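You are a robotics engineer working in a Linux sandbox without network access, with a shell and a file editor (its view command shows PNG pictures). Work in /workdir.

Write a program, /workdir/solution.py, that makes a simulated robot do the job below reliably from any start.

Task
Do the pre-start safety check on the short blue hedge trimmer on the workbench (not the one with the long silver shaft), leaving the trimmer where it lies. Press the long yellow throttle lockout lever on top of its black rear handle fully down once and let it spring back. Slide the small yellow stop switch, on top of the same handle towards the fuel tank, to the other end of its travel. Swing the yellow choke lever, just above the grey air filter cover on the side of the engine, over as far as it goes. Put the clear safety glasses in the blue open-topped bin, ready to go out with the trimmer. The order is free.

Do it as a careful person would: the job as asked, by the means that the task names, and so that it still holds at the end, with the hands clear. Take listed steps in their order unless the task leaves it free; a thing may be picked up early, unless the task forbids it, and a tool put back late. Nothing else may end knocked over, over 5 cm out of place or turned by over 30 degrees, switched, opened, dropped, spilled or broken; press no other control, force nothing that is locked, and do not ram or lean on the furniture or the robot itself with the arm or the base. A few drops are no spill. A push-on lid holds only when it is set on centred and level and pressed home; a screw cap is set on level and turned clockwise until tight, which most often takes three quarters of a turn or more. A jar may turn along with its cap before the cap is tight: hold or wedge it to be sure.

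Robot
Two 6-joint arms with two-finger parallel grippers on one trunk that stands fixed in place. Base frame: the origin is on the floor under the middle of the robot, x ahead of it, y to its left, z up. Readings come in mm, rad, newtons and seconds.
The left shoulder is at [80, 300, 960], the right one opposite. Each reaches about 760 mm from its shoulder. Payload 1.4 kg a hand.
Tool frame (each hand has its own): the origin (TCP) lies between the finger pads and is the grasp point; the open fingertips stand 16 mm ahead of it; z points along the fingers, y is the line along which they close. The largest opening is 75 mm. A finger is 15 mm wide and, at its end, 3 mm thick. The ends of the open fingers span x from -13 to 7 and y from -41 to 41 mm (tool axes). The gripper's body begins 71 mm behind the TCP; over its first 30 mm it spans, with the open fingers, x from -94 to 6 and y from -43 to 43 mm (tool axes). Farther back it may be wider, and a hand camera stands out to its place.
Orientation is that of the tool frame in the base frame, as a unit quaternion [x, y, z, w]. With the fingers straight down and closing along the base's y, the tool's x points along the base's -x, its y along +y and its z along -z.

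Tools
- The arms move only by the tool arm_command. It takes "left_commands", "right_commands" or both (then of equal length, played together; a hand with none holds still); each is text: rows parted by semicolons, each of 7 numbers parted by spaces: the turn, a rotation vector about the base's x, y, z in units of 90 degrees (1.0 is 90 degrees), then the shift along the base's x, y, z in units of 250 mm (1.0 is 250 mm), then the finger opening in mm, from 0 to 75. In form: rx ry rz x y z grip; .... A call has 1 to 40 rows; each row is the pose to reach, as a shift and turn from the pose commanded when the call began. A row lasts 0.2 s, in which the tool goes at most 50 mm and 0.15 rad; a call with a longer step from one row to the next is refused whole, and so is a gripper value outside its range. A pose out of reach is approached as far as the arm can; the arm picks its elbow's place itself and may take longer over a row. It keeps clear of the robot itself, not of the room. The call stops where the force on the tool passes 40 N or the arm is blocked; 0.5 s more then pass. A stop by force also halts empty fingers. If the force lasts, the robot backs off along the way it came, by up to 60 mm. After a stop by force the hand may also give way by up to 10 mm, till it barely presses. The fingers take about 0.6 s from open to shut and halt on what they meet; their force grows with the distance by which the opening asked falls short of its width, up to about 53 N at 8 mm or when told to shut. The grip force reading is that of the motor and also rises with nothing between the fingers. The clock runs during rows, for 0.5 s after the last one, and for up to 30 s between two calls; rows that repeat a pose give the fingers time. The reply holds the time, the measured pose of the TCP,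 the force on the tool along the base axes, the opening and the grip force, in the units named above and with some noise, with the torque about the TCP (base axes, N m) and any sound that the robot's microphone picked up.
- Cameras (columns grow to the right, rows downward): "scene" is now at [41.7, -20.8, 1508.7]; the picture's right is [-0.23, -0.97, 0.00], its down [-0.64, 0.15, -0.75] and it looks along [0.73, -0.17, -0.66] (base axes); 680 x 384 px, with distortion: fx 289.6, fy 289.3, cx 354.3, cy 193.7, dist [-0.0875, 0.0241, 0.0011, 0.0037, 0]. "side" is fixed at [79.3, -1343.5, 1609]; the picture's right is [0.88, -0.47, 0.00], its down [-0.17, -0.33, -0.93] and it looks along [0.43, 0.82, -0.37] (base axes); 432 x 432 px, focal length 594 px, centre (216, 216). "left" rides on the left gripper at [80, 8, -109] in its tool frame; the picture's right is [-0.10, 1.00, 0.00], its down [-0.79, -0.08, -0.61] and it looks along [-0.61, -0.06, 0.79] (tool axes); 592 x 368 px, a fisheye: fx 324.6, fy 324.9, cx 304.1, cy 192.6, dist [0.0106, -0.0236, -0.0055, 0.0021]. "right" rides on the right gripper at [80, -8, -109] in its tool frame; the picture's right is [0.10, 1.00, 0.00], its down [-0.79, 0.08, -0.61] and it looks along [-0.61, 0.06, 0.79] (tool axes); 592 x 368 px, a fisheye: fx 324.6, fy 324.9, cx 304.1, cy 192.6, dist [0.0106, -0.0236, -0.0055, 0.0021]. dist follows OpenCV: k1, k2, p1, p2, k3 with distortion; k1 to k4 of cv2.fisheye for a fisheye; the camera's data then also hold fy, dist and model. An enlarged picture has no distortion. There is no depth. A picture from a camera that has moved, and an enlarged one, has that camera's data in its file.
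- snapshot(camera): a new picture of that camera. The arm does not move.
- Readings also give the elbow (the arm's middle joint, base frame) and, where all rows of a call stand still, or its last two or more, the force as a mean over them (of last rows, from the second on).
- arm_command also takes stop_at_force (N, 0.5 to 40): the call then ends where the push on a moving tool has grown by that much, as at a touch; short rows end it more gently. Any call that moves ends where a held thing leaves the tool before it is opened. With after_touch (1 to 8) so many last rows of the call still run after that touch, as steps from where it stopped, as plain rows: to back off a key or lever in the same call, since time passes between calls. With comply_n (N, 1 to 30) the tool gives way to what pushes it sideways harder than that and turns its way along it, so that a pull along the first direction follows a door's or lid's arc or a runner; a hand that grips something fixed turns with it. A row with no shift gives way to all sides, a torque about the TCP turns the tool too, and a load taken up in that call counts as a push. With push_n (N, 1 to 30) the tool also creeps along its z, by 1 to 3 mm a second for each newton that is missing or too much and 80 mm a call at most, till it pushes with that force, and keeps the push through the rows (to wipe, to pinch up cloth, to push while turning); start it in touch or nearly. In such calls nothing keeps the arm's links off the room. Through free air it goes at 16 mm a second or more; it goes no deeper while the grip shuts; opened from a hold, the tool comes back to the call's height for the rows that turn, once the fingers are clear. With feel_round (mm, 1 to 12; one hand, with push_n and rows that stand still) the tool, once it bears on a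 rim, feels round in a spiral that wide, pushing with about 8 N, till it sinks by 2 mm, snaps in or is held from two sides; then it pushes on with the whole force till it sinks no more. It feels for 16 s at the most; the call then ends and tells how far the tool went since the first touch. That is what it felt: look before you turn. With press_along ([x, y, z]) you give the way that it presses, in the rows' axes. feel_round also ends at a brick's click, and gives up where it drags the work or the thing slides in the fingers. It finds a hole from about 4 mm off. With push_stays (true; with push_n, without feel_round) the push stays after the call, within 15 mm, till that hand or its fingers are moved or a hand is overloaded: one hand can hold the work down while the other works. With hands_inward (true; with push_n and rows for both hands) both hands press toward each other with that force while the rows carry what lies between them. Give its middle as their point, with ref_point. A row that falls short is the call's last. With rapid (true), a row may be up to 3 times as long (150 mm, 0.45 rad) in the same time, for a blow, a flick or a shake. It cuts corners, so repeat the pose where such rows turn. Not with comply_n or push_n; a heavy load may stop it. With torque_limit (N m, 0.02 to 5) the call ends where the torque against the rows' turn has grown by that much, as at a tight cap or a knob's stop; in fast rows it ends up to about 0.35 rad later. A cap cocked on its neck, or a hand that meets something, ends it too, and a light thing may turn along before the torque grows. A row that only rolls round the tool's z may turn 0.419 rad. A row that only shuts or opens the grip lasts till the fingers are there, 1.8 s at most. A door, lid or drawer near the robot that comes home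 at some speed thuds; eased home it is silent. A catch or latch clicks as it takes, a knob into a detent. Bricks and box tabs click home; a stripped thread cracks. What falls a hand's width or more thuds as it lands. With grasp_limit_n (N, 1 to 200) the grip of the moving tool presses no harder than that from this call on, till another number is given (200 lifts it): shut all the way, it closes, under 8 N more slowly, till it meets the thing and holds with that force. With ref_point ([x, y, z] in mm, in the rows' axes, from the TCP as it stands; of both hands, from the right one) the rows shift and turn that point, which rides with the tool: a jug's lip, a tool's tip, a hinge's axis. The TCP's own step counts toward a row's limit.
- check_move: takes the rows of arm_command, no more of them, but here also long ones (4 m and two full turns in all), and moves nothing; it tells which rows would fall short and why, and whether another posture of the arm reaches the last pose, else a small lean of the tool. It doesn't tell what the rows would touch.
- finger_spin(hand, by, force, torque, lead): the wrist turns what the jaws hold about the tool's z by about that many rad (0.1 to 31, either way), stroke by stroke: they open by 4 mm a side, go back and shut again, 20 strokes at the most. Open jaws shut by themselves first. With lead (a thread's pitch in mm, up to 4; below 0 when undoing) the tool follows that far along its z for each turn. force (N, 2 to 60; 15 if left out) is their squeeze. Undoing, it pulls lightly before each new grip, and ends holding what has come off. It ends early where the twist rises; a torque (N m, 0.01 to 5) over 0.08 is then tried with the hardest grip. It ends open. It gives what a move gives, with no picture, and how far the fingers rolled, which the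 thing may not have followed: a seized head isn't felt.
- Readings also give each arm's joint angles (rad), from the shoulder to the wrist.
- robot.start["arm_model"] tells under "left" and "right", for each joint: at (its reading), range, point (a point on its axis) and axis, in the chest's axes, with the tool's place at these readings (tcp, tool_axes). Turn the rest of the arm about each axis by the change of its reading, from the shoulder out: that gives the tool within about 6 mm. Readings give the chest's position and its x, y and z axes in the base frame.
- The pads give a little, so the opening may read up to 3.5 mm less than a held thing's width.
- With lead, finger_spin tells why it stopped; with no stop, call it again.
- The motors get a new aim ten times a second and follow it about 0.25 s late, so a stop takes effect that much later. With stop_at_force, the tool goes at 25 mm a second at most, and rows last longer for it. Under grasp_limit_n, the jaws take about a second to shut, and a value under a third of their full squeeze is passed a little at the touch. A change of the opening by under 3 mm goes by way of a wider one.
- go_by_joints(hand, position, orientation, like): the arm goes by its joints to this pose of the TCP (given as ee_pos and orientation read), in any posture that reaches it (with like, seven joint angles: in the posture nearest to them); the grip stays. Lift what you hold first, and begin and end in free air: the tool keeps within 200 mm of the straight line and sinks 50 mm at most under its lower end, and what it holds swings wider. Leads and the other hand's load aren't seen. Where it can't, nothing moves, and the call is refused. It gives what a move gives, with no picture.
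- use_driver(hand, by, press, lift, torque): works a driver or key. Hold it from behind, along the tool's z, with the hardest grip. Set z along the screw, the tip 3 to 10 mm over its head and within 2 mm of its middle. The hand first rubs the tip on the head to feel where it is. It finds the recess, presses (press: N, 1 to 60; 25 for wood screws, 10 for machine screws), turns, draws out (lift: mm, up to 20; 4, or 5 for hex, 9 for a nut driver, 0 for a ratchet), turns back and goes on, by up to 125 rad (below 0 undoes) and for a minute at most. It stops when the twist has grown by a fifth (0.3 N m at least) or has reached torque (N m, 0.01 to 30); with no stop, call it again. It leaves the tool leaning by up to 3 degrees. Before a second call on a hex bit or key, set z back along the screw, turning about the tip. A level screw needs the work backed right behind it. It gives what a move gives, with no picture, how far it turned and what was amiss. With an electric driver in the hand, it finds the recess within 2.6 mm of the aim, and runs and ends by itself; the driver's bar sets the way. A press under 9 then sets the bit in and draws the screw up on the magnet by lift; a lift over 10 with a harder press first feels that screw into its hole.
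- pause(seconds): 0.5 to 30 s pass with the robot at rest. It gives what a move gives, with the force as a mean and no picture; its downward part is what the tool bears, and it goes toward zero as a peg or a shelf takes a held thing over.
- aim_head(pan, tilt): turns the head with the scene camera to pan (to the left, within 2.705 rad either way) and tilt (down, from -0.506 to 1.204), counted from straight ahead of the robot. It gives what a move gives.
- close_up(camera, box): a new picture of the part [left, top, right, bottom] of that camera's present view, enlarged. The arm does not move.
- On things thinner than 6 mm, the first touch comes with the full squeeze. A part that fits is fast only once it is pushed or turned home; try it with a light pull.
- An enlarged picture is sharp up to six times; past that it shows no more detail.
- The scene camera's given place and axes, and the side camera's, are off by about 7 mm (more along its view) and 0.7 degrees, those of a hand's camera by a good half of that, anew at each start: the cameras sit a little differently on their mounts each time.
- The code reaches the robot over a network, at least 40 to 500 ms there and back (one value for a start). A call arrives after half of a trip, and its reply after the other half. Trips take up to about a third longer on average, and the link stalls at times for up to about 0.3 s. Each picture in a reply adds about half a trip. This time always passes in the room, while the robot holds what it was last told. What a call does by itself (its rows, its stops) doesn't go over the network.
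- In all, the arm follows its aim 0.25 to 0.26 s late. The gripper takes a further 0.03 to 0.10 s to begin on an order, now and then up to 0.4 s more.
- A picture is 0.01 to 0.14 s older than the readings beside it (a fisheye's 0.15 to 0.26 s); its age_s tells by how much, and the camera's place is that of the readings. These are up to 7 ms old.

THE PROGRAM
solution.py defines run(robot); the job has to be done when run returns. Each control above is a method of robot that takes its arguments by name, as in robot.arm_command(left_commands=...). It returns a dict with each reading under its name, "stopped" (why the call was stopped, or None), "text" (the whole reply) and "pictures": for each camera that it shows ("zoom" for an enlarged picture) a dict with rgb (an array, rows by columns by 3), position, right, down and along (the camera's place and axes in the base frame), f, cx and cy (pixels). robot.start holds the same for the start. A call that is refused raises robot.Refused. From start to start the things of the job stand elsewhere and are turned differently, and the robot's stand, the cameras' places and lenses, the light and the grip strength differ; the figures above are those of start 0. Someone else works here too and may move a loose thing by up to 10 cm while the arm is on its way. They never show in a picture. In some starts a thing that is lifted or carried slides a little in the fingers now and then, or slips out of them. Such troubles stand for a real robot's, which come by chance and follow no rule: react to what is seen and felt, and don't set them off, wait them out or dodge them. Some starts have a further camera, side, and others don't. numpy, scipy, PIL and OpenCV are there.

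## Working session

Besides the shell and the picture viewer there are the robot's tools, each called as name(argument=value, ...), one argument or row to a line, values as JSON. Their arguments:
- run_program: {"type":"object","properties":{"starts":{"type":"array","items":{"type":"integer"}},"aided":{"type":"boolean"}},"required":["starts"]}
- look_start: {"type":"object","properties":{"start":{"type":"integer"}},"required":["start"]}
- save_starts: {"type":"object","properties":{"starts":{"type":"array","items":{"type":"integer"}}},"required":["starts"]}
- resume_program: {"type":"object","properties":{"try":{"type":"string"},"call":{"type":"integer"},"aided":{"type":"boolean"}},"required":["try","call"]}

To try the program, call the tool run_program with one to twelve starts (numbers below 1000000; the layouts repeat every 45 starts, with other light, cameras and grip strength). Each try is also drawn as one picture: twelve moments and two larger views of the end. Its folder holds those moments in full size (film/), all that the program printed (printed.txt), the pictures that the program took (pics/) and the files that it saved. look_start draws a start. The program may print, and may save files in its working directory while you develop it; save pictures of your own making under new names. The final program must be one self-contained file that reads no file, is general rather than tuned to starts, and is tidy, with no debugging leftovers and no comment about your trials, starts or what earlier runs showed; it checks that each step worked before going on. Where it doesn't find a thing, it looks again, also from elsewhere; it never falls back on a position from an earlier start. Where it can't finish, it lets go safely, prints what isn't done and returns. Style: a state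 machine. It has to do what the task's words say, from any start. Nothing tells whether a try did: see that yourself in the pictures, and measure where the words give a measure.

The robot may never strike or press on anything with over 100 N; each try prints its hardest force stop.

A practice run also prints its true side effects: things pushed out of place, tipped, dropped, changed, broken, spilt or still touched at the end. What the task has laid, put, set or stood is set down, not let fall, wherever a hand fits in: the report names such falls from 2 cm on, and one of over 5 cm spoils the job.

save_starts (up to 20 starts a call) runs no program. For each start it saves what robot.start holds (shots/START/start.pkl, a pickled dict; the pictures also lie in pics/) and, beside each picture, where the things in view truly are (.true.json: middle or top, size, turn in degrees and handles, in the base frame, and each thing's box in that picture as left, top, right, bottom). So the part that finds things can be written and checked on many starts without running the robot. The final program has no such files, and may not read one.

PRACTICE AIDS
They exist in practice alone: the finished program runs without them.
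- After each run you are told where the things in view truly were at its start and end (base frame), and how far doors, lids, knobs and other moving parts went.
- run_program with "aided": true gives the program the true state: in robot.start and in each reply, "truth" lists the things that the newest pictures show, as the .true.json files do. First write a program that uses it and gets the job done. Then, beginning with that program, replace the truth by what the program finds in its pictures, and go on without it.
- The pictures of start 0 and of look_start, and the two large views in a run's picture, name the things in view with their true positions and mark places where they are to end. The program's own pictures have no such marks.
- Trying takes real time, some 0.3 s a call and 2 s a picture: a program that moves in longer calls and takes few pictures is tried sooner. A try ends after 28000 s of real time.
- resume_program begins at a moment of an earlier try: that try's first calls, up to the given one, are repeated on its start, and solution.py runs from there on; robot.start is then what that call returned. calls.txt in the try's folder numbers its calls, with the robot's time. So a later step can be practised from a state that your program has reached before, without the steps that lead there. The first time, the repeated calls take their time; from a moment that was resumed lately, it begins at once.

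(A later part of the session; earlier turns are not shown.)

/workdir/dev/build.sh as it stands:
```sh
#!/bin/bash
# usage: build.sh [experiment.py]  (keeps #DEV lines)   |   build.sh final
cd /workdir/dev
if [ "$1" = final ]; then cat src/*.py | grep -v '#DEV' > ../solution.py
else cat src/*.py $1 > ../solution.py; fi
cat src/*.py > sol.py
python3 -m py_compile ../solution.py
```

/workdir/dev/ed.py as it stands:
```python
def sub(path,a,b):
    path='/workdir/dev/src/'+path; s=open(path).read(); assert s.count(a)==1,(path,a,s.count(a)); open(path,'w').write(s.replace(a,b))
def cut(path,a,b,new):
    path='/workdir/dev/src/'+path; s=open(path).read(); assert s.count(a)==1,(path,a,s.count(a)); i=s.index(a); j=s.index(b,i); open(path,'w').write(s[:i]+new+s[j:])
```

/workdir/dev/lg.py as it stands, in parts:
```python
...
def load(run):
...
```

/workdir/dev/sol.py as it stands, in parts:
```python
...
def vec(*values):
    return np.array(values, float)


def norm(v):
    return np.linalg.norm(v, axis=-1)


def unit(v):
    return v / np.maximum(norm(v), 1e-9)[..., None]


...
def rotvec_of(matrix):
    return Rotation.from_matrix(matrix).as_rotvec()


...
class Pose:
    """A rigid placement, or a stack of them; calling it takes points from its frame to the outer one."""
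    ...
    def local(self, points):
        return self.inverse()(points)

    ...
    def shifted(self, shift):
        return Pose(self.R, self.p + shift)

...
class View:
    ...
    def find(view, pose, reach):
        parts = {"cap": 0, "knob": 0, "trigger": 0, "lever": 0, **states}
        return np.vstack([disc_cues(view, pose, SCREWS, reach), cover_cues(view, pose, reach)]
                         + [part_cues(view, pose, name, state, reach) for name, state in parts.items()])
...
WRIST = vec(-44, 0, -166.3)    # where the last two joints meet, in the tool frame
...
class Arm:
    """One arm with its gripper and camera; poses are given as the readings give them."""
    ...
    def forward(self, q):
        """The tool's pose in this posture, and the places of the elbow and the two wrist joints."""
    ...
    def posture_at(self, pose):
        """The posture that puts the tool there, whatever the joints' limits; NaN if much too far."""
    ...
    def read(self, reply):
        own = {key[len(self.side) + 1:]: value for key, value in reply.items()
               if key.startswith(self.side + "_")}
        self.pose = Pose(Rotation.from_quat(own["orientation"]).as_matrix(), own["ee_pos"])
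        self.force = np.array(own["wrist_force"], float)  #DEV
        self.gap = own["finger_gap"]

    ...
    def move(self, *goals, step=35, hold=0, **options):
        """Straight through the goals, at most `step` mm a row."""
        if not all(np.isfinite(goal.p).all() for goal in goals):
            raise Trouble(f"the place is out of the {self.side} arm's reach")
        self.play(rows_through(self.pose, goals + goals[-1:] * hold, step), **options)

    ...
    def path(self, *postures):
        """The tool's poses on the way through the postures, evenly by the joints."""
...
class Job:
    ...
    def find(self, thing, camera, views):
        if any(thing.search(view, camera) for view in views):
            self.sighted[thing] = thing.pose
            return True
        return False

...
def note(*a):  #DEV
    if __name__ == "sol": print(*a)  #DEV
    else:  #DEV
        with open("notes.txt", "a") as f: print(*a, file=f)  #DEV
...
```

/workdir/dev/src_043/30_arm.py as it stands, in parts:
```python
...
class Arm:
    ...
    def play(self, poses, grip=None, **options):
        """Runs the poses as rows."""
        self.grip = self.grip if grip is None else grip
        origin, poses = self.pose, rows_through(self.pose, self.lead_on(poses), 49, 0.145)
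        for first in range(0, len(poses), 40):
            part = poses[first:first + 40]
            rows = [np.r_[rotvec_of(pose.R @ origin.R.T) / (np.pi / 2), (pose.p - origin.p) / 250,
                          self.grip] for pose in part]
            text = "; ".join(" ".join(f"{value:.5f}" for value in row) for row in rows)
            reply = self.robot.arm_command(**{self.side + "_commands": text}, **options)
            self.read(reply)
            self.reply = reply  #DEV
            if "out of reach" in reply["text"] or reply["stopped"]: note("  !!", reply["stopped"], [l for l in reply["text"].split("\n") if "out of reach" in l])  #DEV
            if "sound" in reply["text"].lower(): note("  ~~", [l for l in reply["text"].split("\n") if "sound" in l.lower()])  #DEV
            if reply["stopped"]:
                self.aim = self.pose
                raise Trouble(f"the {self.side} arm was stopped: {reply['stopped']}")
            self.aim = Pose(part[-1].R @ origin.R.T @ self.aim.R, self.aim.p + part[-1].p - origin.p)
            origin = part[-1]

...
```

View /workdir/runs/049_start306/film.png

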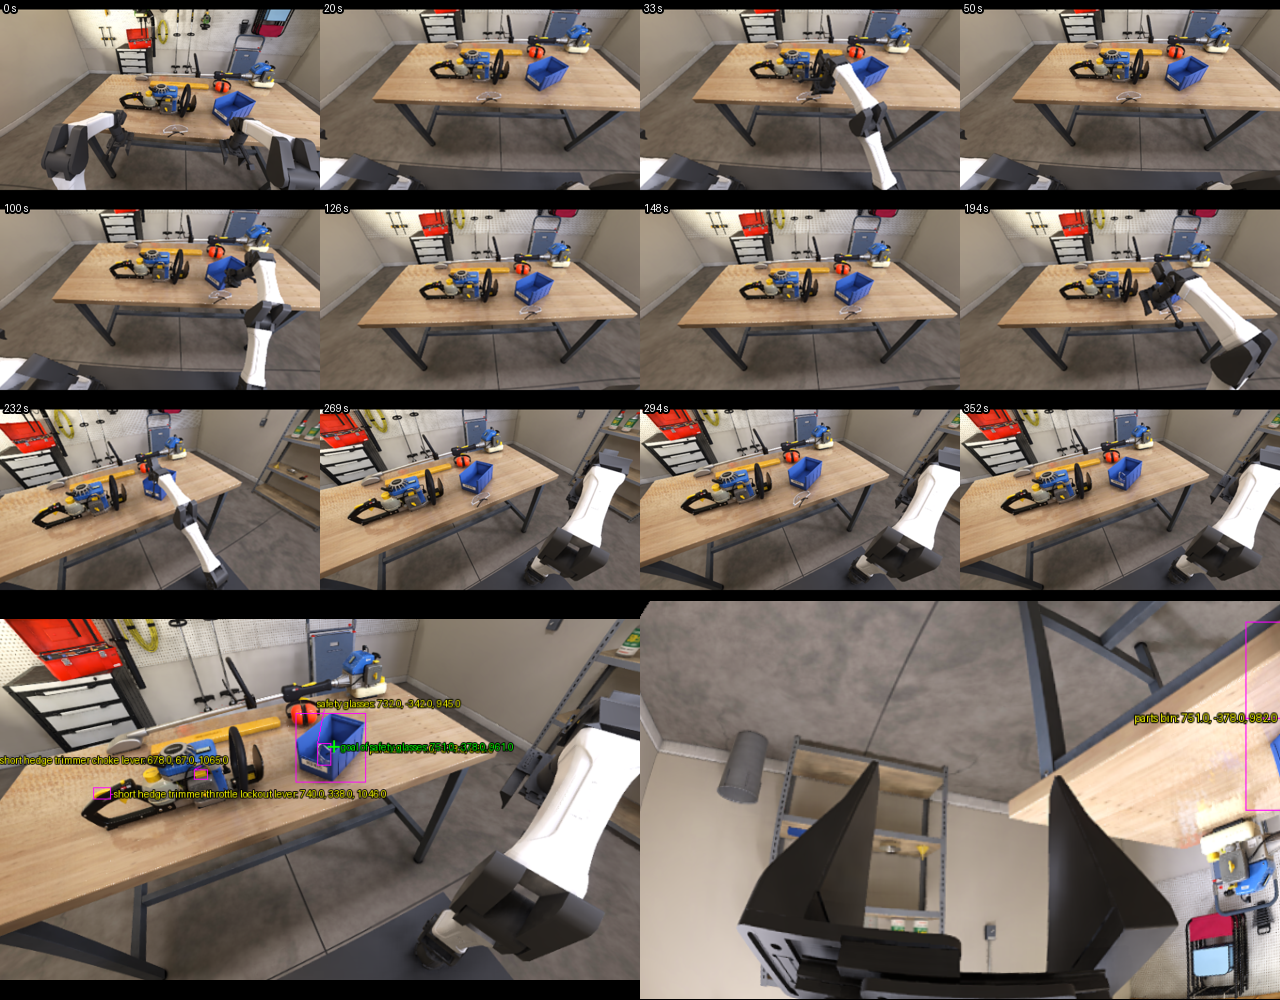

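```bash
cd /workdir/dev; cat > st.py <<'E'
from lg import *
import glob,os,re
for d in sorted(sum([glob.glob(f'/workdir/runs/{r}*') for r in sys.argv[1:]],[])):
    run=os.path.basename(d); L=load(run); D=[]
    sh={m[0]:np.array(m[1].split(),float) for m in re.findall(r'shift (\w+) \[(.*)\]',open(d+'/notes.txt').read())}
    for e in L:
        if e['T']:
            c=[e['T'].local(e['v'].eye)-vec(80,8 if s=='left' else -8,-109)-v for s,v in sh.items()]; D.append(min(c,key=norm))
    D=np.array(D); D=norm(D-np.median(D,0)); print(run[4:],len(D),np.percentile(D,[50,90,100]).round(1),end=' | ')
E
python3 st.py 049 048 043
```

```text
start246 35 [0.6 1.1 1.7] | start247 34 [0.8 1.2 1.5] | start248 36 [0.8 1.4 1.7] | start249 41 [0.7 1.3 1.7] | start250 32 [0.7 1.2 1.5] | start251 37 [0.8 1.4 2. ] | start252 34 [0.6 1.2 2.1] | start253 32 [0.6 1.6 1.9] | start256 106 [0.5 1.2 2.2] | start261 44 [0.7 1.3 1.4] | start263 34 [0.5 1.1 1.3] | start265 37 [0.6 0.7 1. ] | start285 16 [0.6 0.9 1.9] | start293 18 [0.6 1.7 1.9] | start294 15 [1.2 3.4 4.5] | start298 17 [0.7 1.2 1.7] | start301 22 [0.5 1.1 2.5] | start302 13 [0.4 1.3 1.3] | start306 31 [0.9 1.3 1.5] | start314 21 [0.4 0.9 1.8] | start306 37 [0.6 1.  2.4] | 
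```

```bash
cd /workdir/dev; sed -n 14,26p ../runs/049_start306/calls.txt; cat > xs.py <<'E'
def run(robot):
    s=robot.start
    Arm.__init__=lambda *a:None
    arm=Arm(); arm.robot=robot; arm.side='right'; arm.base=s["chest position"]+vec(60,-300,0); arm.lead=np.zeros(6); arm.read(s); arm.grip=26; arm.aim=arm.pose; arm.trail=[]
    arm.lead_on=lambda poses:poses
    def show(t,r): print(t,f"{r['clock']:.1f}",arm.pose.p.round(1),arm.posture_at(arm.pose).round(1),np.degrees(r['right_joint angles']).round(1),arm.force.round())
    show('start',s)
    for k in range(2):
        r=robot.pause(seconds=0.5); arm.read(r); show('pause',r)
    for dz in (-4,-4,-4,4,4,4,4,4,4,4,4,-4,-4,-4,-4,-4,-4,-4,-4):
        arm.move(arm.pose.shifted([0,0,dz])); show(dz,arm.reply)
    r=robot.pause(seconds=1); arm.read(r); show('pause',r)
E
./build.sh xs.py
```

```text
14 19.6 s snapshot
15 26.7 s arm_command
16 26.8 s close_up
17 32.9 s arm_command
18 32.9 s snapshot
19 34.3 s arm_command
20 35.1 s arm_command
21 36.2 s arm_command
22 42.4 s arm_command
23 43.6 s aim_head
24 43.6 s snapshot
25 44.0 s close_up
26 44.5 s close_up
```

resume_program(
  try="049_start306",
  call=19,
)

```text
start 306: the program ran to its end; ended at 53 s after 22 calls; force stops 0; side effects: trimmer lockout was not taken as far as it goes; trimmer choke was not taken as far as it goes; picture: runs/050_start306/film.png
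truly, at the start (base frame, mm): short hedge trimmer throttle lockout lever middle [740.0, 338.0, 1046.0], turned to -0.0 degrees (shut 0.0, open 9.0); short hedge trimmer stop switch middle [740.0, 279.0, 1065.0], slid to -0.0 (shut 0.0, open 11.0); short hedge trimmer choke lever middle [678.0, 67.0, 1065.0], turned to 0.0 degrees (shut 0.0, open 45.0); safety glasses middle [549.0, 10.0, 941.0], turned 103.0 degrees; parts bin middle [751.0, -378.0, 982.0], turned -146.0 degrees; safety glasses right temple middle [525.0, 9.0, 947.0], turned to -0.0 degrees (shut 0.0, open 88.0); safety glasses left temple middle [520.0, -1.0, 947.0], turned to 0.0 degrees (shut 0.0, open 88.0); short hedge trimmer primer bulb middle [682.0, 126.0, 995.0], slid to -0.0 (shut 0.0, open 6.0); short hedge trimmer filter cover knob middle [636.0, 73.0, 1023.0], turned to 0.0 degrees (shut 0.0, open 90.0); short hedge trimmer air filter cover middle [651.0, 73.0, 1024.0], turned to 0.0 degrees (shut 0.0, open 100.0); short hedge trimmer throttle trigger middle [740.0, 300.0, 1012.0], turned to -0.0 degrees (shut 0.0, open 22.0); short hedge trimmer fuel cap middle [740.0, 198.0, 1062.0], turned -90.0 degrees; short hedge trimmer starter handle middle [695.0, 163.0, 1123.0], slid to -0.0 (shut 0.0, open 450.0); short hedge trimmer middle [742.0, 154.0, 1024.0], turned -90.0 degrees
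truly, at the end (base frame, mm): short hedge trimmer throttle lockout lever middle [740.0, 338.0, 1046.0], turned to -0.0 degrees (shut 0.0, open 9.0); short hedge trimmer stop switch middle [740.0, 279.0, 1065.0], slid to -0.0 (shut 0.0, open 11.0); short hedge trimmer choke lever middle [678.0, 67.0, 1065.0], turned to 0.0 degrees (shut 0.0, open 45.0); safety glasses middle [551.0, 10.0, 941.0], turned 103.0 degrees; parts bin middle [751.0, -378.0, 982.0], turned -146.0 degrees; safety glasses right temple middle [526.0, 9.0, 947.0], turned to -0.0 degrees (shut 0.0, open 88.0); safety glasses left temple middle [522.0, -1.0, 947.0], turned to 0.0 degrees (shut 0.0, open 88.0); short hedge trimmer filter cover knob middle [636.0, 73.0, 1023.0], turned to 0.0 degrees (shut 0.0, open 90.0); short hedge trimmer air filter cover middle [651.0, 73.0, 1024.0], turned to 0.0 degrees (shut 0.0, open 100.0); short hedge trimmer spark plug boot middle [705.0, -2.0, 1036.0], turned to -0.0 degrees (shut 0.0, open 38.0); short hedge trimmer primer bulb middle [682.0, 126.0, 995.0], slid to -0.0 (shut 0.0, open 6.0); short hedge trimmer middle [742.0, 154.0, 1024.0], turned -90.0 degrees; short hedge trimmer starter handle middle [695.0, 163.0, 1123.0], slid to -0.0 (shut 0.0, open 450.0); short hedge trimmer fuel cap middle [740.0, 198.0, 1062.0], turned -90.0 degrees; short hedge trimmer throttle trigger middle [740.0, 300.0, 1012.0], turned to -0.0 degrees (shut 0.0, open 22.0)
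truly, parts that move: short hedge trimmer throttle lockout lever turns from 0 (shut) to 9 (open) degrees: -0 at the start, -0 to -0 on the way, -0 at the end; short hedge trimmer stop switch slides from 0 (shut) to 11 (open) mm: -0 at the start, -0 to -0 on the way, -0 at the end; short hedge trimmer choke lever turns from 0 (shut) to 45 (open) degrees: 0 at the start, 0 to 0 on the way, 0 at the end; safety glasses right temple turns from 0 (shut) to 88 (open) degrees: -0 at the start, -0 to -0 on the way, -0 at the end; safety glasses left temple turns from 0 (shut) to 88 (open) degrees: 0 at the start, 0 to 0 on the way, 0 at the end; short hedge trimmer primer bulb slides from 0 (shut) to 6 (open) mm: -0 at the start, -0 to -0 on the way, -0 at the end; short hedge trimmer filter cover knob turns from 0 (shut) to 90 (open) degrees: 0 at the start, 0 to 0 on the way, 0 at the end; short hedge trimmer air filter cover turns from 0 (shut) to 100 (open) degrees: 0 at the start, 0 to 0 on the way, 0 at the end
7.2 110.1] [-10.  -4.  -3.]
-4 37.2 [561.5   8.2 978.4] [ 26.8  56.5  27.6  72.4  -2.7 110.1] [ 26.8  56.7   0.   27.2  72.6  87.2 110.1] [6. 2. 0.]
-4 38.0 [562.9   8.7 983.6] [ 26.8  54.8  30.2  70.3  -2.8 110.1] [ 26.7  54.8   0.   30.2  70.2  87.2 110.1] [10.  6.  3.]
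-4 38.7 [562.    8.1 974.5] [ 26.7  54.1  33.4  68.5  -2.9 110. ] [ 26.7  54.    0.   33.6  68.3  87.2 110.1] [9. 5. 3.]
4 39.5 [563.4   9.  993.3] [ 26.7  53.3  31.3  69.2  -2.8 110.1] [ 26.7  53.2   0.   31.6  69.1  87.2 110.1] [-7. -4. -3.]
4 40.3 [563.2   8.6 994.9] [ 26.7  54.3  29.   70.9  -2.8 110.1] [ 26.7  54.4   0.   28.8  71.   87.2 110.1] [-10.  -4.  -4.]
4 41.0 [ 565.6    9.5 1009. ] [ 26.7  55.5  23.9  73.1  -2.7 110. ] [ 26.7  56.1   0.   22.7  73.8  87.2 110. ] [-6. -2. -2.]
4 41.8 [561.4   7.4 987.5] [ 26.6  59.3  19.9  77.1  -3.  110. ] [ 26.6  59.1   0.   20.3  76.8  87.  110. ] [-24. -11. -10.]
4 42.5 [556.6   4.7 964. ] [ 26.6  63.5  15.7  81.   -2.9 110.1] [ 26.6  63.3   0.   16.1  80.8  87.  110. ] [ 0.  0. -4.]
4 43.3 [557.8   5.2 985.4] [ 26.6  60.5  17.4  79.6  -3.  110.1] [ 26.6  62.7   0.   13.   81.9  87.  110. ] [ 0.  0. -4.]
4 44.1 [561.1   6.9 992. ] [ 26.6  60.7  16.2  79.2  -3.  109.9] [ 26.6  62.2   0.   13.1  80.8  87.  110. ] [ 1.  0. -3.]
4 45.1 [ 558.8    5.7 1007.3] [ 26.7  60.1  14.   80.8  -2.8 110.1] [ 26.7  60.3   0.   13.7  80.9  87.2 110.1] [-0. -0.  0.]
-4 45.9 [ 562.8    7.8 1022.2] [ 26.6  57.9  16.1  78.1  -2.9 110.1] [ 26.6  57.7   0.   16.4  77.9  87.1 110. ] [-3. -1.  1.]
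-4 46.6 [ 572.    10.9 1033. ] [ 26.5  53.8  23.7  70.9  -2.8 110.1] [ 26.5  53.8   0.   23.6  70.9  87.1 110.1] [2. 0. 4.]
-4 47.4 [566.7   8.2 998.4] [ 26.5  54.   29.3  69.9  -2.8 110.1] [ 26.5  54.1   0.   29.   70.   87.2 110.1] [4. 1. 2.]
-4 48.2 [562.7   5.1 982.5] [ 26.4  54.4  31.1  70.2  -2.9 110. ] [ 26.4  54.4   0.   31.1  70.2  87.2 110. ] [12.  6.  2.]
-4 49.1 [561.3   6.7 979.9] [ 26.6  53.2  34.   68.4  -2.8 110. ] [ 26.6  53.1   0.   34.1  68.2  87.2 110.1] [11.  6.  4.]
-4 49.9 [561.6   6.6 975.8] [ 26.6  52.3  36.6  66.4  -2.9 110.1] [ 26.6  52.4   0.   36.4  66.6  87.2 110.1] [10.  4.  3.]
-4 50.6 [562.2   6.  973.9] [ 26.5  51.9  37.9  65.4  -2.8 110. ] [ 26.5  51.8   0.   38.2  65.2  87.2 110.1] [9. 3. 2.]
-4 51.5 [562.6   6.1 969.9] [ 26.5  51.1  40.4  63.5  -2.8 110. ] [ 26.5  51.2   0.   40.2  63.6  87.2 110.1] [2. 2. 1.]
pause 53.0 [562.6   6.1 970.1] [ 26.5  51.1  40.3  63.6  -2.8 110. ] [ 26.5  51.1   0.   40.3  63.5  87.2 110.1] [3. 2. 2.]
```

```bash
cd /workdir/dev; head -4 ../runs/050_start306/printed.txt; cat > xs.py <<'E'
def run(robot):
    s=robot.start
    Arm.__init__=lambda *a:None
    arm=Arm(); arm.robot=robot; arm.side='right'; arm.base=s["chest position"]+vec(60,-300,0); arm.lead=np.zeros(6); arm.read(s); arm.grip=26; arm.aim=arm.pose; arm.trail=[]
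    arm.lead_on=lambda poses:poses
    def show(t,r): note(t,f"{r['clock']:.1f}",arm.pose.p.round(1),np.degrees(r['right_joint angles'])[[1,3,4]].round(1),arm.force.round())
    show('start',s)
    for dz in (4,4,-4,-4,-4,-4,-4,-4,4,4,4,4,4,4):
        arm.move(arm.pose.shifted([0,0,dz])); show(dz,arm.reply)
        r=robot.pause(seconds=0.5); arm.read(r); show('   pause',r)
    note(arm.reply['text'])
E
./build.sh xs.py
```

```text
start 34.3 [ 563.4    9.3 1008.2] [ 26.8  54.5  25.9  72.5  -2.8 110.1] [ 26.8  54.8   0.   25.3  72.8  87.2 110.1] [-10.  -5.  -3.]
pause 35.4 [ 562.4    8.6 1006.3] [ 26.7  54.9  25.4  73.1  -2.9 110. ] [ 26.8  55.1   0.   24.9  73.4  87.2 110.1] [-9. -4. -3.]
pause 36.4 [ 562.5    8.5 1006.3] [ 26.7  54.9  25.3  73.2  -2.9 110. ] [ 26.7  55.1   0.   24.9  73.4  87.2 110.1] [-10.  -4.  -3.]
-4 37.2 [561.5   8.2 978.4] [ 26.8  56.5  27.6  72.4  -2.7 110.1] [ 26.8  56.7   0.   27.2  72.6  87.2 110.1] [6. 2. 0.]
```

resume_program(
  try="049_start306",
  call=19,
)

```text
start 306: the program crashed; ended at 37 s after 3 calls; force stops 1, the hardest at 40 N; side effects: safety glasses is still touched; trimmer lockout was not taken as far as it goes; trimmer choke was not taken as far as it goes; picture: runs/051_start306/film.png
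truly, at the start (base frame, mm): short hedge trimmer throttle lockout lever middle [740.0, 338.0, 1046.0], turned to -0.0 degrees (shut 0.0, open 9.0); short hedge trimmer stop switch middle [740.0, 279.0, 1065.0], slid to -0.0 (shut 0.0, open 11.0); short hedge trimmer choke lever middle [678.0, 67.0, 1065.0], turned to 0.0 degrees (shut 0.0, open 45.0); safety glasses middle [549.0, 10.0, 941.0], turned 103.0 degrees; parts bin middle [751.0, -378.0, 982.0], turned -146.0 degrees; safety glasses right temple middle [525.0, 9.0, 947.0], turned to -0.0 degrees (shut 0.0, open 88.0); safety glasses left temple middle [520.0, -1.0, 947.0], turned to 0.0 degrees (shut 0.0, open 88.0); short hedge trimmer primer bulb middle [682.0, 126.0, 995.0], slid to -0.0 (shut 0.0, open 6.0); short hedge trimmer filter cover knob middle [636.0, 73.0, 1023.0], turned to 0.0 degrees (shut 0.0, open 90.0); short hedge trimmer air filter cover middle [651.0, 73.0, 1024.0], turned to 0.0 degrees (shut 0.0, open 100.0); short hedge trimmer throttle trigger middle [740.0, 300.0, 1012.0], turned to -0.0 degrees (shut 0.0, open 22.0); short hedge trimmer fuel cap middle [740.0, 198.0, 1062.0], turned -90.0 degrees; short hedge trimmer starter handle middle [695.0, 163.0, 1123.0], slid to -0.0 (shut 0.0, open 450.0); short hedge trimmer middle [742.0, 154.0, 1024.0], turned -90.0 degrees
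truly, at the end (base frame, mm): short hedge trimmer throttle lockout lever middle [740.0, 338.0, 1046.0], turned to -0.0 degrees (shut 0.0, open 9.0); short hedge trimmer stop switch middle [740.0, 279.0, 1065.0], slid to -0.0 (shut 0.0, open 11.0); short hedge trimmer choke lever middle [678.0, 67.0, 1065.0], turned to 0.0 degrees (shut 0.0, open 45.0); safety glasses middle [550.0, 11.0, 942.0], turned 103.0 degrees; parts bin middle [751.0, -378.0, 982.0], turned -146.0 degrees; safety glasses right temple middle [526.0, 10.0, 948.0], turned to -0.0 degrees (shut 0.0, open 88.0); safety glasses left temple middle [521.0, 0.0, 948.0], turned to -0.0 degrees (shut 0.0, open 88.0); short hedge trimmer filter cover knob middle [636.0, 73.0, 1023.0], turned to 0.0 degrees (shut 0.0, open 90.0); short hedge trimmer air filter cover middle [651.0, 73.0, 1024.0], turned to 0.0 degrees (shut 0.0, open 100.0); short hedge trimmer spark plug boot middle [705.0, -2.0, 1036.0], turned to -0.0 degrees (shut 0.0, open 38.0); short hedge trimmer primer bulb middle [682.0, 126.0, 995.0], slid to -0.0 (shut 0.0, open 6.0); short hedge trimmer middle [742.0, 154.0, 1024.0], turned -90.0 degrees; short hedge trimmer starter handle middle [695.0, 163.0, 1123.0], slid to -0.0 (shut 0.0, open 450.0); short hedge trimmer fuel cap middle [740.0, 198.0, 1062.0], turned -90.0 degrees; short hedge trimmer throttle trigger middle [740.0, 300.0, 1012.0], turned to -0.0 degrees (shut 0.0, open 22.0)
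truly, parts that move: short hedge trimmer throttle lockout lever turns from 0 (shut) to 9 (open) degrees: -0 at the start, -0 to -0 on the way, -0 at the end; short hedge trimmer stop switch slides from 0 (shut) to 11 (open) mm: -0 at the start, -0 to -0 on the way, -0 at the end; short hedge trimmer choke lever turns from 0 (shut) to 45 (open) degrees: 0 at the start, 0 to 0 on the way, 0 at the end; safety glasses right temple turns from 0 (shut) to 88 (open) degrees: -0 at the start, -0 to -0 on the way, -0 at the end; safety glasses left temple turns from 0 (shut) to 88 (open) degrees: 0 at the start, 0 to 0 on the way, -0 at the end; short hedge trimmer primer bulb slides from 0 (shut) to 6 (open) mm: -0 at the start, -0 to -0 on the way, -0 at the end; short hedge trimmer filter cover knob turns from 0 (shut) to 90 (open) degrees: 0 at the start, 0 to 0 on the way, 0 at the end; short hedge trimmer air filter cover turns from 0 (shut) to 100 (open) degrees: 0 at the start, 0 to 0 on the way, 0 at the end
Traceback (most recent call last):
  File "solution.py", line 1863, in run
    arm.move(arm.pose.shifted([0,0,dz])); show(dz,arm.reply)
    ~~~~~~~~^^^^^^^^^^^^^^^^^^^^^^^^^^^^
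  File "solution.py", line 795, in move
    self.play(rows_through(self.pose, goals + goals[-1:] * hold, step), **options)
    ~~~~~~~~~^^^^^^^^^^^^^^^^^^^^^^^^^^^^^^^^^^^^^^^^^^^^^^^^^^^^^^^^^^^^^^^^^^^^^
  File "solution.py", line 787, in play
    raise Trouble(f"the {self.side} arm was stopped: {reply['stopped']}")
<run_path>.Trouble: the right arm was stopped: stopped in row 1 (right hand): the force on the tool passed its limit at 40 N (the readings are from after the stop); the commanded pose is now the measured one
```

```bash
cd /workdir/dev; cat ../runs/051_start306/notes.txt
```

```text
start 34.3 [ 563.4    9.3 1008.2] [54.8 25.3 72.8] [-10.  -5.  -3.]
4 35.1 [ 565.1   10.3 1005.5] [57.1 21.5 74.7] [-16.  -8.  -4.]
   pause 36.1 [561.2   7.9 990.9] [57.1 23.8 74.7] [-31. -16. -14.]
  !! stopped in row 1 (right hand): the force on the tool passed its limit at 40 N (the readings are from after the stop); the commanded pose is now the measured one []
```

```bash
cd /workdir/dev; cat > xs.py <<'E'
def run(robot):
    s=robot.start
    Arm.__init__=lambda *a:None
    arm=Arm(); arm.robot=robot; arm.side='right'; arm.base=s["chest position"]+vec(60,-300,0); arm.lead=np.zeros(6); arm.read(s); arm.grip=26; arm.aim=arm.pose; arm.trail=[]
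    arm.lead_on=lambda poses:poses
    def show(t,r): note(t,f"{r['clock']:.2f}",arm.pose.p.round(1),np.degrees(r['right_joint angles'])[[1,3,4]].round(1),arm.force.round())
    show('start',s)
    q=arm.posture_at(arm.pose)+vec(0,-16,10,-5,0,0); arm.move(arm.forward(q)[0]); show('up',arm.reply); note(arm.reply['text'])
    r=robot.pause(seconds=1); arm.read(r); show('   pause',r)
    out=unit(arm.pose(WRIST)-arm.base)
    for d in (1.5,1.5,1.5,-1.5,-1.5,-1.5,-1.5,-1.5,1.5,1.5,1.5):
        try: arm.move(arm.pose.shifted(d*out))
        except Trouble as t: note('stopped')
        show(d,arm.reply)
        for k in range(2):
            r=robot.pause(seconds=0.5); arm.read(r); show('   pause',r)
E
./build.sh xs.py
```

```text
(no output)
```

resume_program(
  try="049_start306",
  call=18,
)

```text
start 306: the program ran to its end; ended at 67 s after 35 calls; force stops 0; side effects: trimmer lockout was not taken as far as it goes; trimmer choke was not taken as far as it goes; picture: runs/052_start306/film.png
truly, at the start (base frame, mm): short hedge trimmer throttle lockout lever middle [740.0, 338.0, 1046.0], turned to -0.0 degrees (shut 0.0, open 9.0); short hedge trimmer stop switch middle [740.0, 279.0, 1065.0], slid to -0.0 (shut 0.0, open 11.0); short hedge trimmer choke lever middle [678.0, 67.0, 1065.0], turned to 0.0 degrees (shut 0.0, open 45.0); safety glasses middle [549.0, 10.0, 941.0], turned 103.0 degrees; parts bin middle [751.0, -378.0, 982.0], turned -146.0 degrees; safety glasses right temple middle [525.0, 9.0, 947.0], turned to -0.0 degrees (shut 0.0, open 88.0); safety glasses left temple middle [520.0, -1.0, 947.0], turned to 0.0 degrees (shut 0.0, open 88.0); short hedge trimmer primer bulb middle [682.0, 126.0, 995.0],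 slid to -0.0 (shut 0.0, open 6.0); short hedge trimmer filter cover knob middle [636.0, 73.0, 1023.0], turned to 0.0 degrees (shut 0.0, open 90.0); short hedge trimmer air filter cover middle [651.0, 73.0, 1024.0], turned to 0.0 degrees (shut 0.0, open 100.0); short hedge trimmer throttle trigger middle [740.0, 300.0, 1012.0], turned to -0.0 degrees (shut 0.0, open 22.0); short hedge trimmer fuel cap middle [740.0, 198.0, 1062.0], turned -90.0 degrees; short hedge trimmer starter handle middle [695.0, 163.0, 1123.0], slid to -0.0 (shut 0.0, open 450.0); short hedge trimmer middle [742.0, 154.0, 1024.0], turned -90.0 degrees
truly, at the end (base frame, mm): short hedge trimmer throttle lockout lever middle [740.0, 338.0, 1046.0], turned to -0.0 degrees (shut 0.0, open 9.0); short hedge trimmer stop switch middle [740.0, 279.0, 1065.0], slid to -0.0 (shut 0.0, open 11.0); short hedge trimmer choke lever middle [678.0, 67.0, 1065.0], turned to 0.0 degrees (shut 0.0, open 45.0); safety glasses middle [549.0, 10.0, 941.0], turned 103.0 degrees; parts bin middle [751.0, -378.0, 982.0], turned -146.0 degrees; safety glasses left temple middle [520.0, -1.0, 947.0], turned to 0.0 degrees (shut 0.0, open 88.0); safety glasses right temple middle [525.0, 9.0, 947.0], turned to -0.0 degrees (shut 0.0, open 88.0); short hedge trimmer filter cover knob middle [636.0, 73.0, 1023.0], turned to 0.0 degrees (shut 0.0, open 90.0); short hedge trimmer air filter cover middle [651.0, 73.0, 1024.0], turned to 0.0 degrees (shut 0.0, open 100.0); short hedge trimmer spark plug boot middle [705.0, -2.0, 1036.0], turned to -0.0 degrees (shut 0.0, open 38.0); short hedge trimmer primer bulb middle [682.0, 126.0, 995.0], slid to -0.0 (shut 0.0, open 6.0); short hedge trimmer starter handle middle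 [695.0, 163.0, 1123.0], slid to -0.0 (shut 0.0, open 450.0); short hedge trimmer middle [742.0, 154.0, 1024.0], turned -90.0 degrees; short hedge trimmer fuel cap middle [740.0, 198.0, 1062.0], turned -90.0 degrees; short hedge trimmer throttle trigger middle [740.0, 300.0, 1012.0], turned to -0.0 degrees (shut 0.0, open 22.0)
truly, parts that move: short hedge trimmer throttle lockout lever turns from 0 (shut) to 9 (open) degrees: -0 at the start, -0 to -0 on the way, -0 at the end; short hedge trimmer stop switch slides from 0 (shut) to 11 (open) mm: -0 at the start, -0 to -0 on the way, -0 at the end; short hedge trimmer choke lever turns from 0 (shut) to 45 (open) degrees: 0 at the start, 0 to 0 on the way, 0 at the end; safety glasses right temple turns from 0 (shut) to 88 (open) degrees: -0 at the start, -0 to -0 on the way, -0 at the end; safety glasses left temple turns from 0 (shut) to 88 (open) degrees: 0 at the start, 0 to 0 on the way, 0 at the end; short hedge trimmer primer bulb slides from 0 (shut) to 6 (open) mm: -0 at the start, -0 to -0 on the way, -0 at the end; short hedge trimmer filter cover knob turns from 0 (shut) to 90 (open) degrees: 0 at the start, 0 to 0 on the way, 0 at the end; short hedge trimmer air filter cover turns from 0 (shut) to 100 (open) degrees: 0 at the start, 0 to 0 on the way, 0 at the end
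```

```bash
cd /workdir/dev; cat ../runs/052_start306/notes.txt
```

```text
start 32.90 [ 5.3160e+02 -8.0000e-01  1.0172e+03] [48.2 33.6 75.6] [-9. -6. -4.]
up 34.10 [ 506.   -15.4 1106.9] [32.8 43.2 71.6] [6. 4. 6.]
clock: 34.1
left_ee_pos: [139.2, 525.2, 1141.4]
left_orientation: [-0.549, 0.783, 0.172, 0.239]
left_wrist_force: [-0.2, -0.4, 1.4]
left_wrist_torque: [0.02, 0.0, 0.03]
left_finger_gap: 75.1
left_gripper_force: 0.1
left_joint angles: [-1.227, -0.307, 0.0, 1.464, 1.388, 1.576, -0.005]
left_elbow: [40.9, 243.3, 1212.8]
right_ee_pos: [506.0, -15.4, 1106.9]
right_orientation: [0.635, 0.72, 0.27, 0.074]
right_wrist_force: [6.3, 3.7, 5.6]
right_wrist_torque: [0.0, 0.06, -0.01]
right_finger_gap: 26.0
right_gripper_force: 0.1
right_joint angles: [0.471, 0.572, 0.0, 0.754, 1.25, 1.511, 1.936]
right_elbow: [204.8, -227.6, 1183.0]
right joints allow a turn about the tool's z of: [0.0, -0.349]
chest position: [0.1, -0.0, 960.0]
chest axes: [[1.0, 0.0, 0.0], [0.0, 1.0, 0.0], [0.0, 0.0, 1.0]]
head pan, tilt: [0.044, 0.871]
   pause 35.70 [ 505.8  -15.3 1105.8] [32.8 43.3 71.6] [6. 2. 5.]
1.5 36.40 [ 506.2  -15.2 1107.7] [32.8 43.2 71.6] [-5. -3. -4.]
   pause 37.50 [ 506.2  -15.1 1107.9] [32.8 43.2 71.6] [-4. -2. -3.]
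   pause 38.50 [ 506.2  -15.1 1107.9] [32.8 43.1 71.6] [-4. -1. -4.]
1.5 39.30 [ 507.9  -14.2 1112.2] [33.2 41.7 71.9] [-5. -3. -4.]
   pause 40.40 [ 507.9  -14.2 1112.2] [33.2 41.7 71.9] [-5. -2. -4.]
   pause 41.40 [ 507.9  -14.2 1112.2] [33.2 41.7 71.9] [-5. -3. -3.]
1.5 42.20 [ 509.   -13.7 1113.5] [33.9 40.3 72.5] [-7. -4. -6.]
   pause 43.20 [ 509.   -13.7 1113.6] [33.9 40.3 72.5] [-5. -3. -4.]
   pause 44.30 [ 509.   -13.6 1113.7] [33.9 40.3 72.5] [-6. -3. -5.]
-1.5 45.10 [ 508.6  -13.6 1110.3] [34.  40.6 72.6] [2. 2. 2.]
   pause 46.10 [ 508.6  -13.6 1110.2] [34.  40.7 72.6] [3. 1. 2.]
   pause 47.20 [ 508.6  -13.6 1110.2] [34.  40.7 72.6] [2. 1. 1.]
-1.5 48.00 [ 508.5  -14.  1103.8] [34.1 41.7 72.3] [4. 3. 3.]
   pause 49.00 [ 508.5  -14.  1103.8] [34.1 41.7 72.3] [4. 2. 3.]
   pause 50.10 [ 508.5  -14.  1103.8] [34.1 41.7 72.3] [5. 2. 4.]
-1.5 50.80 [ 508.4  -14.2 1101. ] [33.9 42.5 71.9] [6. 3. 4.]
   pause 51.90 [ 508.4  -14.2 1100.9] [33.9 42.5 72. ] [5. 3. 3.]
   pause 53.00 [ 508.4  -14.2 1100.9] [33.9 42.5 71.9] [5. 4. 3.]
-1.5 53.70 [ 506.4  -14.6 1099.8] [33.1 44.1 71.2] [6. 4. 5.]
   pause 54.80 [ 506.4  -14.6 1099.7] [33.1 44.1 71.2] [6. 3. 4.]
   pause 55.80 [ 506.4  -14.6 1099.7] [33.1 44.2 71.2] [5. 2. 4.]
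-1.5 56.60 [ 505.9  -15.  1099.6] [32.6 44.9 70.9] [7. 4. 4.]
   pause 57.60 [ 505.9  -15.  1099.5] [32.6 44.9 70.9] [5. 3. 4.]
   pause 58.70 [ 505.9  -15.  1099.5] [32.6 44.9 70.9] [6. 2. 3.]
1.5 59.50 [ 505.8  -14.9 1099.3] [32.6 45.1 70.8] [ 0. -0. -1.]
   pause 60.50 [ 505.8  -14.9 1099.4] [32.6 45.1 70.8] [-1. -0. -2.]
   pause 61.60 [ 505.8  -14.9 1099.4] [32.6 45.  70.8] [ 0. -0. -2.]
1.5 62.30 [ 506.1  -14.1 1108.2] [32.5 43.7 71. ] [-3. -2. -2.]
   pause 63.40 [ 506.1  -14.1 1108.3] [32.5 43.7 71. ] [-3. -2. -3.]
   pause 64.40 [ 506.2  -14.1 1108.3] [32.5 43.7 71. ] [-3. -1. -2.]
1.5 65.20 [ 507.6  -13.5 1112.9] [33.2 41.7 71.8] [-7. -4. -6.]
   pause 66.30 [ 507.6  -13.5 1113.1] [33.2 41.7 71.8] [-6. -2. -4.]
   pause 67.30 [ 507.6  -13.5 1113.1] [33.2 41.7 71.8] [-5. -3. -4.]
```

```bash
cd /workdir/dev; cat > xs.py <<'E'
def run(robot):
    s=robot.start
    Arm.__init__=lambda *a:None
    arm=Arm(); arm.robot=robot; arm.side='right'; arm.base=s["chest position"]+vec(60,-300,0); arm.lead=np.zeros(6); arm.read(s); arm.grip=26; arm.aim=arm.pose; arm.trail=[]
    arm.lead_on=lambda poses:poses
    def show(t,r): return f"{t} {arm.pose.p[2]:.0f} {np.degrees(r['right_joint angles'])[[1,3,4]].round(1)} {arm.force.round()}"
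    q=arm.posture_at(arm.pose)+vec(0,-12,0,0,0,0); arm.move(arm.forward(q)[0]); note(show('up',arm.reply))
    out=unit(arm.pose(WRIST)-arm.base)
    for d in [1]*7+[-1]*9+[1]*4:
        c=robot.check_move(right_commands="0 0 0 "+" ".join(f"{v:.5f}" for v in out*40/250)+" 26")["text"]
        try: arm.move(arm.pose.shifted(d*out))
        except Trouble as t: note('stopped')
        a=show(d,arm.reply); r=robot.pause(seconds=0.5); arm.read(r); note(a,show('   pause',r),c[c.find('short by'):][:18])
    note(c)
E
./build.sh xs.py
```

```text
(no output)
```

resume_program(
  try="049_start306",
  call=18,
)

```text
start 306: the program ran to its end; ended at 72 s after 61 calls; force stops 0; side effects: trimmer lockout was not taken as far as it goes; trimmer choke was not taken as far as it goes; picture: runs/053_start306/film.png
truly, at the start (base frame, mm): short hedge trimmer throttle lockout lever middle [740.0, 338.0, 1046.0], turned to -0.0 degrees (shut 0.0, open 9.0); short hedge trimmer stop switch middle [740.0, 279.0, 1065.0], slid to -0.0 (shut 0.0, open 11.0); short hedge trimmer choke lever middle [678.0, 67.0, 1065.0], turned to 0.0 degrees (shut 0.0, open 45.0); safety glasses middle [549.0, 10.0, 941.0], turned 103.0 degrees; parts bin middle [751.0, -378.0, 982.0], turned -146.0 degrees; safety glasses right temple middle [525.0, 9.0, 947.0], turned to -0.0 degrees (shut 0.0, open 88.0); safety glasses left temple middle [520.0, -1.0, 947.0], turned to 0.0 degrees (shut 0.0, open 88.0); short hedge trimmer primer bulb middle [682.0, 126.0, 995.0], slid to -0.0 (shut 0.0, open 6.0); short hedge trimmer filter cover knob middle [636.0, 73.0, 1023.0], turned to 0.0 degrees (shut 0.0, open 90.0); short hedge trimmer air filter cover middle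 [651.0, 73.0, 1024.0], turned to 0.0 degrees (shut 0.0, open 100.0); short hedge trimmer throttle trigger middle [740.0, 300.0, 1012.0], turned to -0.0 degrees (shut 0.0, open 22.0); short hedge trimmer fuel cap middle [740.0, 198.0, 1062.0], turned -90.0 degrees; short hedge trimmer starter handle middle [695.0, 163.0, 1123.0], slid to -0.0 (shut 0.0, open 450.0); short hedge trimmer middle [742.0, 154.0, 1024.0], turned -90.0 degrees
truly, at the end (base frame, mm): short hedge trimmer throttle lockout lever middle [740.0, 338.0, 1046.0], turned to -0.0 degrees (shut 0.0, open 9.0); short hedge trimmer stop switch middle [740.0, 279.0, 1065.0], slid to -0.0 (shut 0.0, open 11.0); short hedge trimmer choke lever middle [678.0, 67.0, 1065.0], turned to 0.0 degrees (shut 0.0, open 45.0); safety glasses middle [549.0, 10.0, 941.0], turned 103.0 degrees; parts bin middle [751.0, -378.0, 982.0], turned -146.0 degrees; safety glasses left temple middle [520.0, -1.0, 947.0], turned to 0.0 degrees (shut 0.0, open 88.0); safety glasses right temple middle [525.0, 9.0, 947.0], turned to -0.0 degrees (shut 0.0, open 88.0); short hedge trimmer filter cover knob middle [636.0, 73.0, 1023.0], turned to 0.0 degrees (shut 0.0, open 90.0); short hedge trimmer air filter cover middle [651.0, 73.0, 1024.0], turned to 0.0 degrees (shut 0.0, open 100.0); short hedge trimmer spark plug boot middle [705.0, -2.0, 1036.0], turned to -0.0 degrees (shut 0.0, open 38.0); short hedge trimmer primer bulb middle [682.0, 126.0, 995.0], slid to -0.0 (shut 0.0, open 6.0); short hedge trimmer starter handle middle [695.0, 163.0, 1123.0], slid to -0.0 (shut 0.0, open 450.0); short hedge trimmer middle [742.0, 154.0, 1024.0], turned -90.0 degrees; short hedge trimmer fuel cap middle [740.0, 198.0, 1062.0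], turned -90.0 degrees; short hedge trimmer throttle trigger middle [740.0, 300.0, 1012.0], turned to -0.0 degrees (shut 0.0, open 22.0)
truly, parts that move: short hedge trimmer throttle lockout lever turns from 0 (shut) to 9 (open) degrees: -0 at the start, -0 to -0 on the way, -0 at the end; short hedge trimmer stop switch slides from 0 (shut) to 11 (open) mm: -0 at the start, -0 to -0 on the way, -0 at the end; short hedge trimmer choke lever turns from 0 (shut) to 45 (open) degrees: 0 at the start, 0 to 0 on the way, 0 at the end; safety glasses right temple turns from 0 (shut) to 88 (open) degrees: -0 at the start, -0 to -0 on the way, -0 at the end; safety glasses left temple turns from 0 (shut) to 88 (open) degrees: 0 at the start, 0 to 0 on the way, 0 at the end; short hedge trimmer primer bulb slides from 0 (shut) to 6 (open) mm: -0 at the start, -0 to -0 on the way, -0 at the end; short hedge trimmer filter cover knob turns from 0 (shut) to 90 (open) degrees: 0 at the start, 0 to 0 on the way, 0 at the end; short hedge trimmer air filter cover turns from 0 (shut) to 100 (open) degrees: 0 at the start, 0 to 0 on the way, 0 at the end
```

```bash
cd /workdir/dev; cut -c1-260 ../runs/053_start306/notes.txt
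```

```text
up 1116 [37.2 33.7 76.2] [8. 4. 6.]
1 1116 [37.1 34.  76.1] [ 1. -0. -0.]    pause 1116 [37.1 34.  76.1] [ 1.  0. -2.] short by 32.0 mm a
1 1127 [37.1 32.  76.6] [-4. -2. -2.]    pause 1127 [37.1 32.  76.6] [-4. -2. -4.] short by 34.0 mm a
1 1128 [37.5 30.9 77.1] [-8. -6. -8.]    pause 1129 [37.5 30.8 77.2] [-5. -3. -4.] short by 34.0 mm a
1 1129 [38.2 29.7 77.6] [-6. -3. -4.]    pause 1129 [38.2 29.7 77.6] [-5. -3. -4.] short by 36.0 mm a
1 1129 [39.4 27.3 78.8] [-8. -4. -6.]    pause 1130 [39.4 27.1 78.8] [-5. -3. -3.] short by 36.0 mm a
1 1137 [41.2 23.4 78.7] [-7. -4. -5.]    pause 1139 [41.3 22.9 78.7] [-6. -4. -5.] short by 38.0 mm a
1 1139 [41.3 22.9 78.7] [-5. -3. -5.]    pause 1139 [41.3 22.9 78.7] [-6. -3. -5.] short by 39.0 mm a
-1 1139 [41.3 22.9 78.7] [-7. -2. -5.]    pause 1139 [41.3 22.8 78.7] [-5. -3. -4.] short by 40.0 mm a
-1 1116 [41.8 25.4 80. ] [8. 4. 6.]    pause 1114 [41.8 25.7 80. ] [8. 4. 4.] short by 39.0 mm a
-1 1118 [40.5 27.1 79.7] [7. 3. 4.]    pause 1118 [40.5 27.1 79.7] [5. 3. 3.] short by 38.0 mm a
-1 1118 [40.5 27.1 79.7] [6. 3. 3.]    pause 1118 [40.5 27.1 79.7] [6. 2. 3.] short by 37.0 mm a
-1 1117 [39.1 29.9 78.3] [8. 3. 5.]    pause 1117 [39.1 29.9 78.3] [6. 3. 4.] short by 36.0 mm a
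-1 1115 [38.4 31.6 77.5] [4. 2. 2.]    pause 1115 [38.4 31.6 77.5] [4. 2. 3.] short by 35.0 mm a
-1 1115 [37.8 32.7 76.8] [9. 5. 6.]    pause 1114 [37.8 32.8 76.8] [6. 3. 4.] short by 34.0 mm a
-1 1114 [37.2 34.  76.2] [6. 3. 4.]    pause 1114 [37.2 34.  76.2] [5. 4. 4.] short by 33.0 mm a
-1 1114 [36.4 35.6 75.4] [6. 3. 5.]    pause 1114 [36.4 35.6 75.4] [6. 3. 5.] short by 32.0 mm a
1 1116 [36.3 35.5 75.3] [-2. -2. -3.]    pause 1116 [36.3 35.5 75.3] [-1. -1. -4.] short by 30.0 mm a
1 1126 [36.2 33.9 75.7] [-3. -1. -3.]    pause 1126 [36.2 33.9 75.7] [-3. -2. -2.] short by 32.0 mm a
1 1127 [36.6 32.8 76.1] [-6. -4. -4.]    pause 1127 [36.6 32.8 76.1] [-4. -3. -4.] short by 34.0 mm a
1 1128 [37.1 31.9 76.5] [-5. -2. -5.]    pause 1128 [37.1 31.9 76.5] [-5. -3. -5.] short by 34.0 mm a
right hand would fall short: row 1 (row 1: the arm can't take that pose from this posture; short by 34.0 mm and 0.0 rad; no clear posture reaches the last pose from here; it does with the tool turned by [0.192, -0.175, 0.052] rad about the base axes)
```

```bash
cd /workdir/dev; cp -r src src_048; python3 - <<'E'
from ed import *
sub('30_arm.py','''            if reply["stopped"]:
                self.aim = self.pose
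''','''            c = getattr(self, "cmd", origin); self.cmd = self.pose if reply["stopped"] else Pose(part[-1].R @ origin.R.T @ c.R, c.p + part[-1].p - origin.p)  #DEV
            with open("cmd.txt", "a") as f: print(self.side, *self.cmd.p, *rotvec_of(self.cmd.R), *self.pose.p, *rotvec_of(self.pose.R), *self.lead, *self.base, *reply[self.side + "_joint angles"], bool(reply["stopped"]), file=f)  #DEV
            if reply["stopped"]:
                self.aim = self.pose
''')
E
./build.sh
```

```text
(no output)
```

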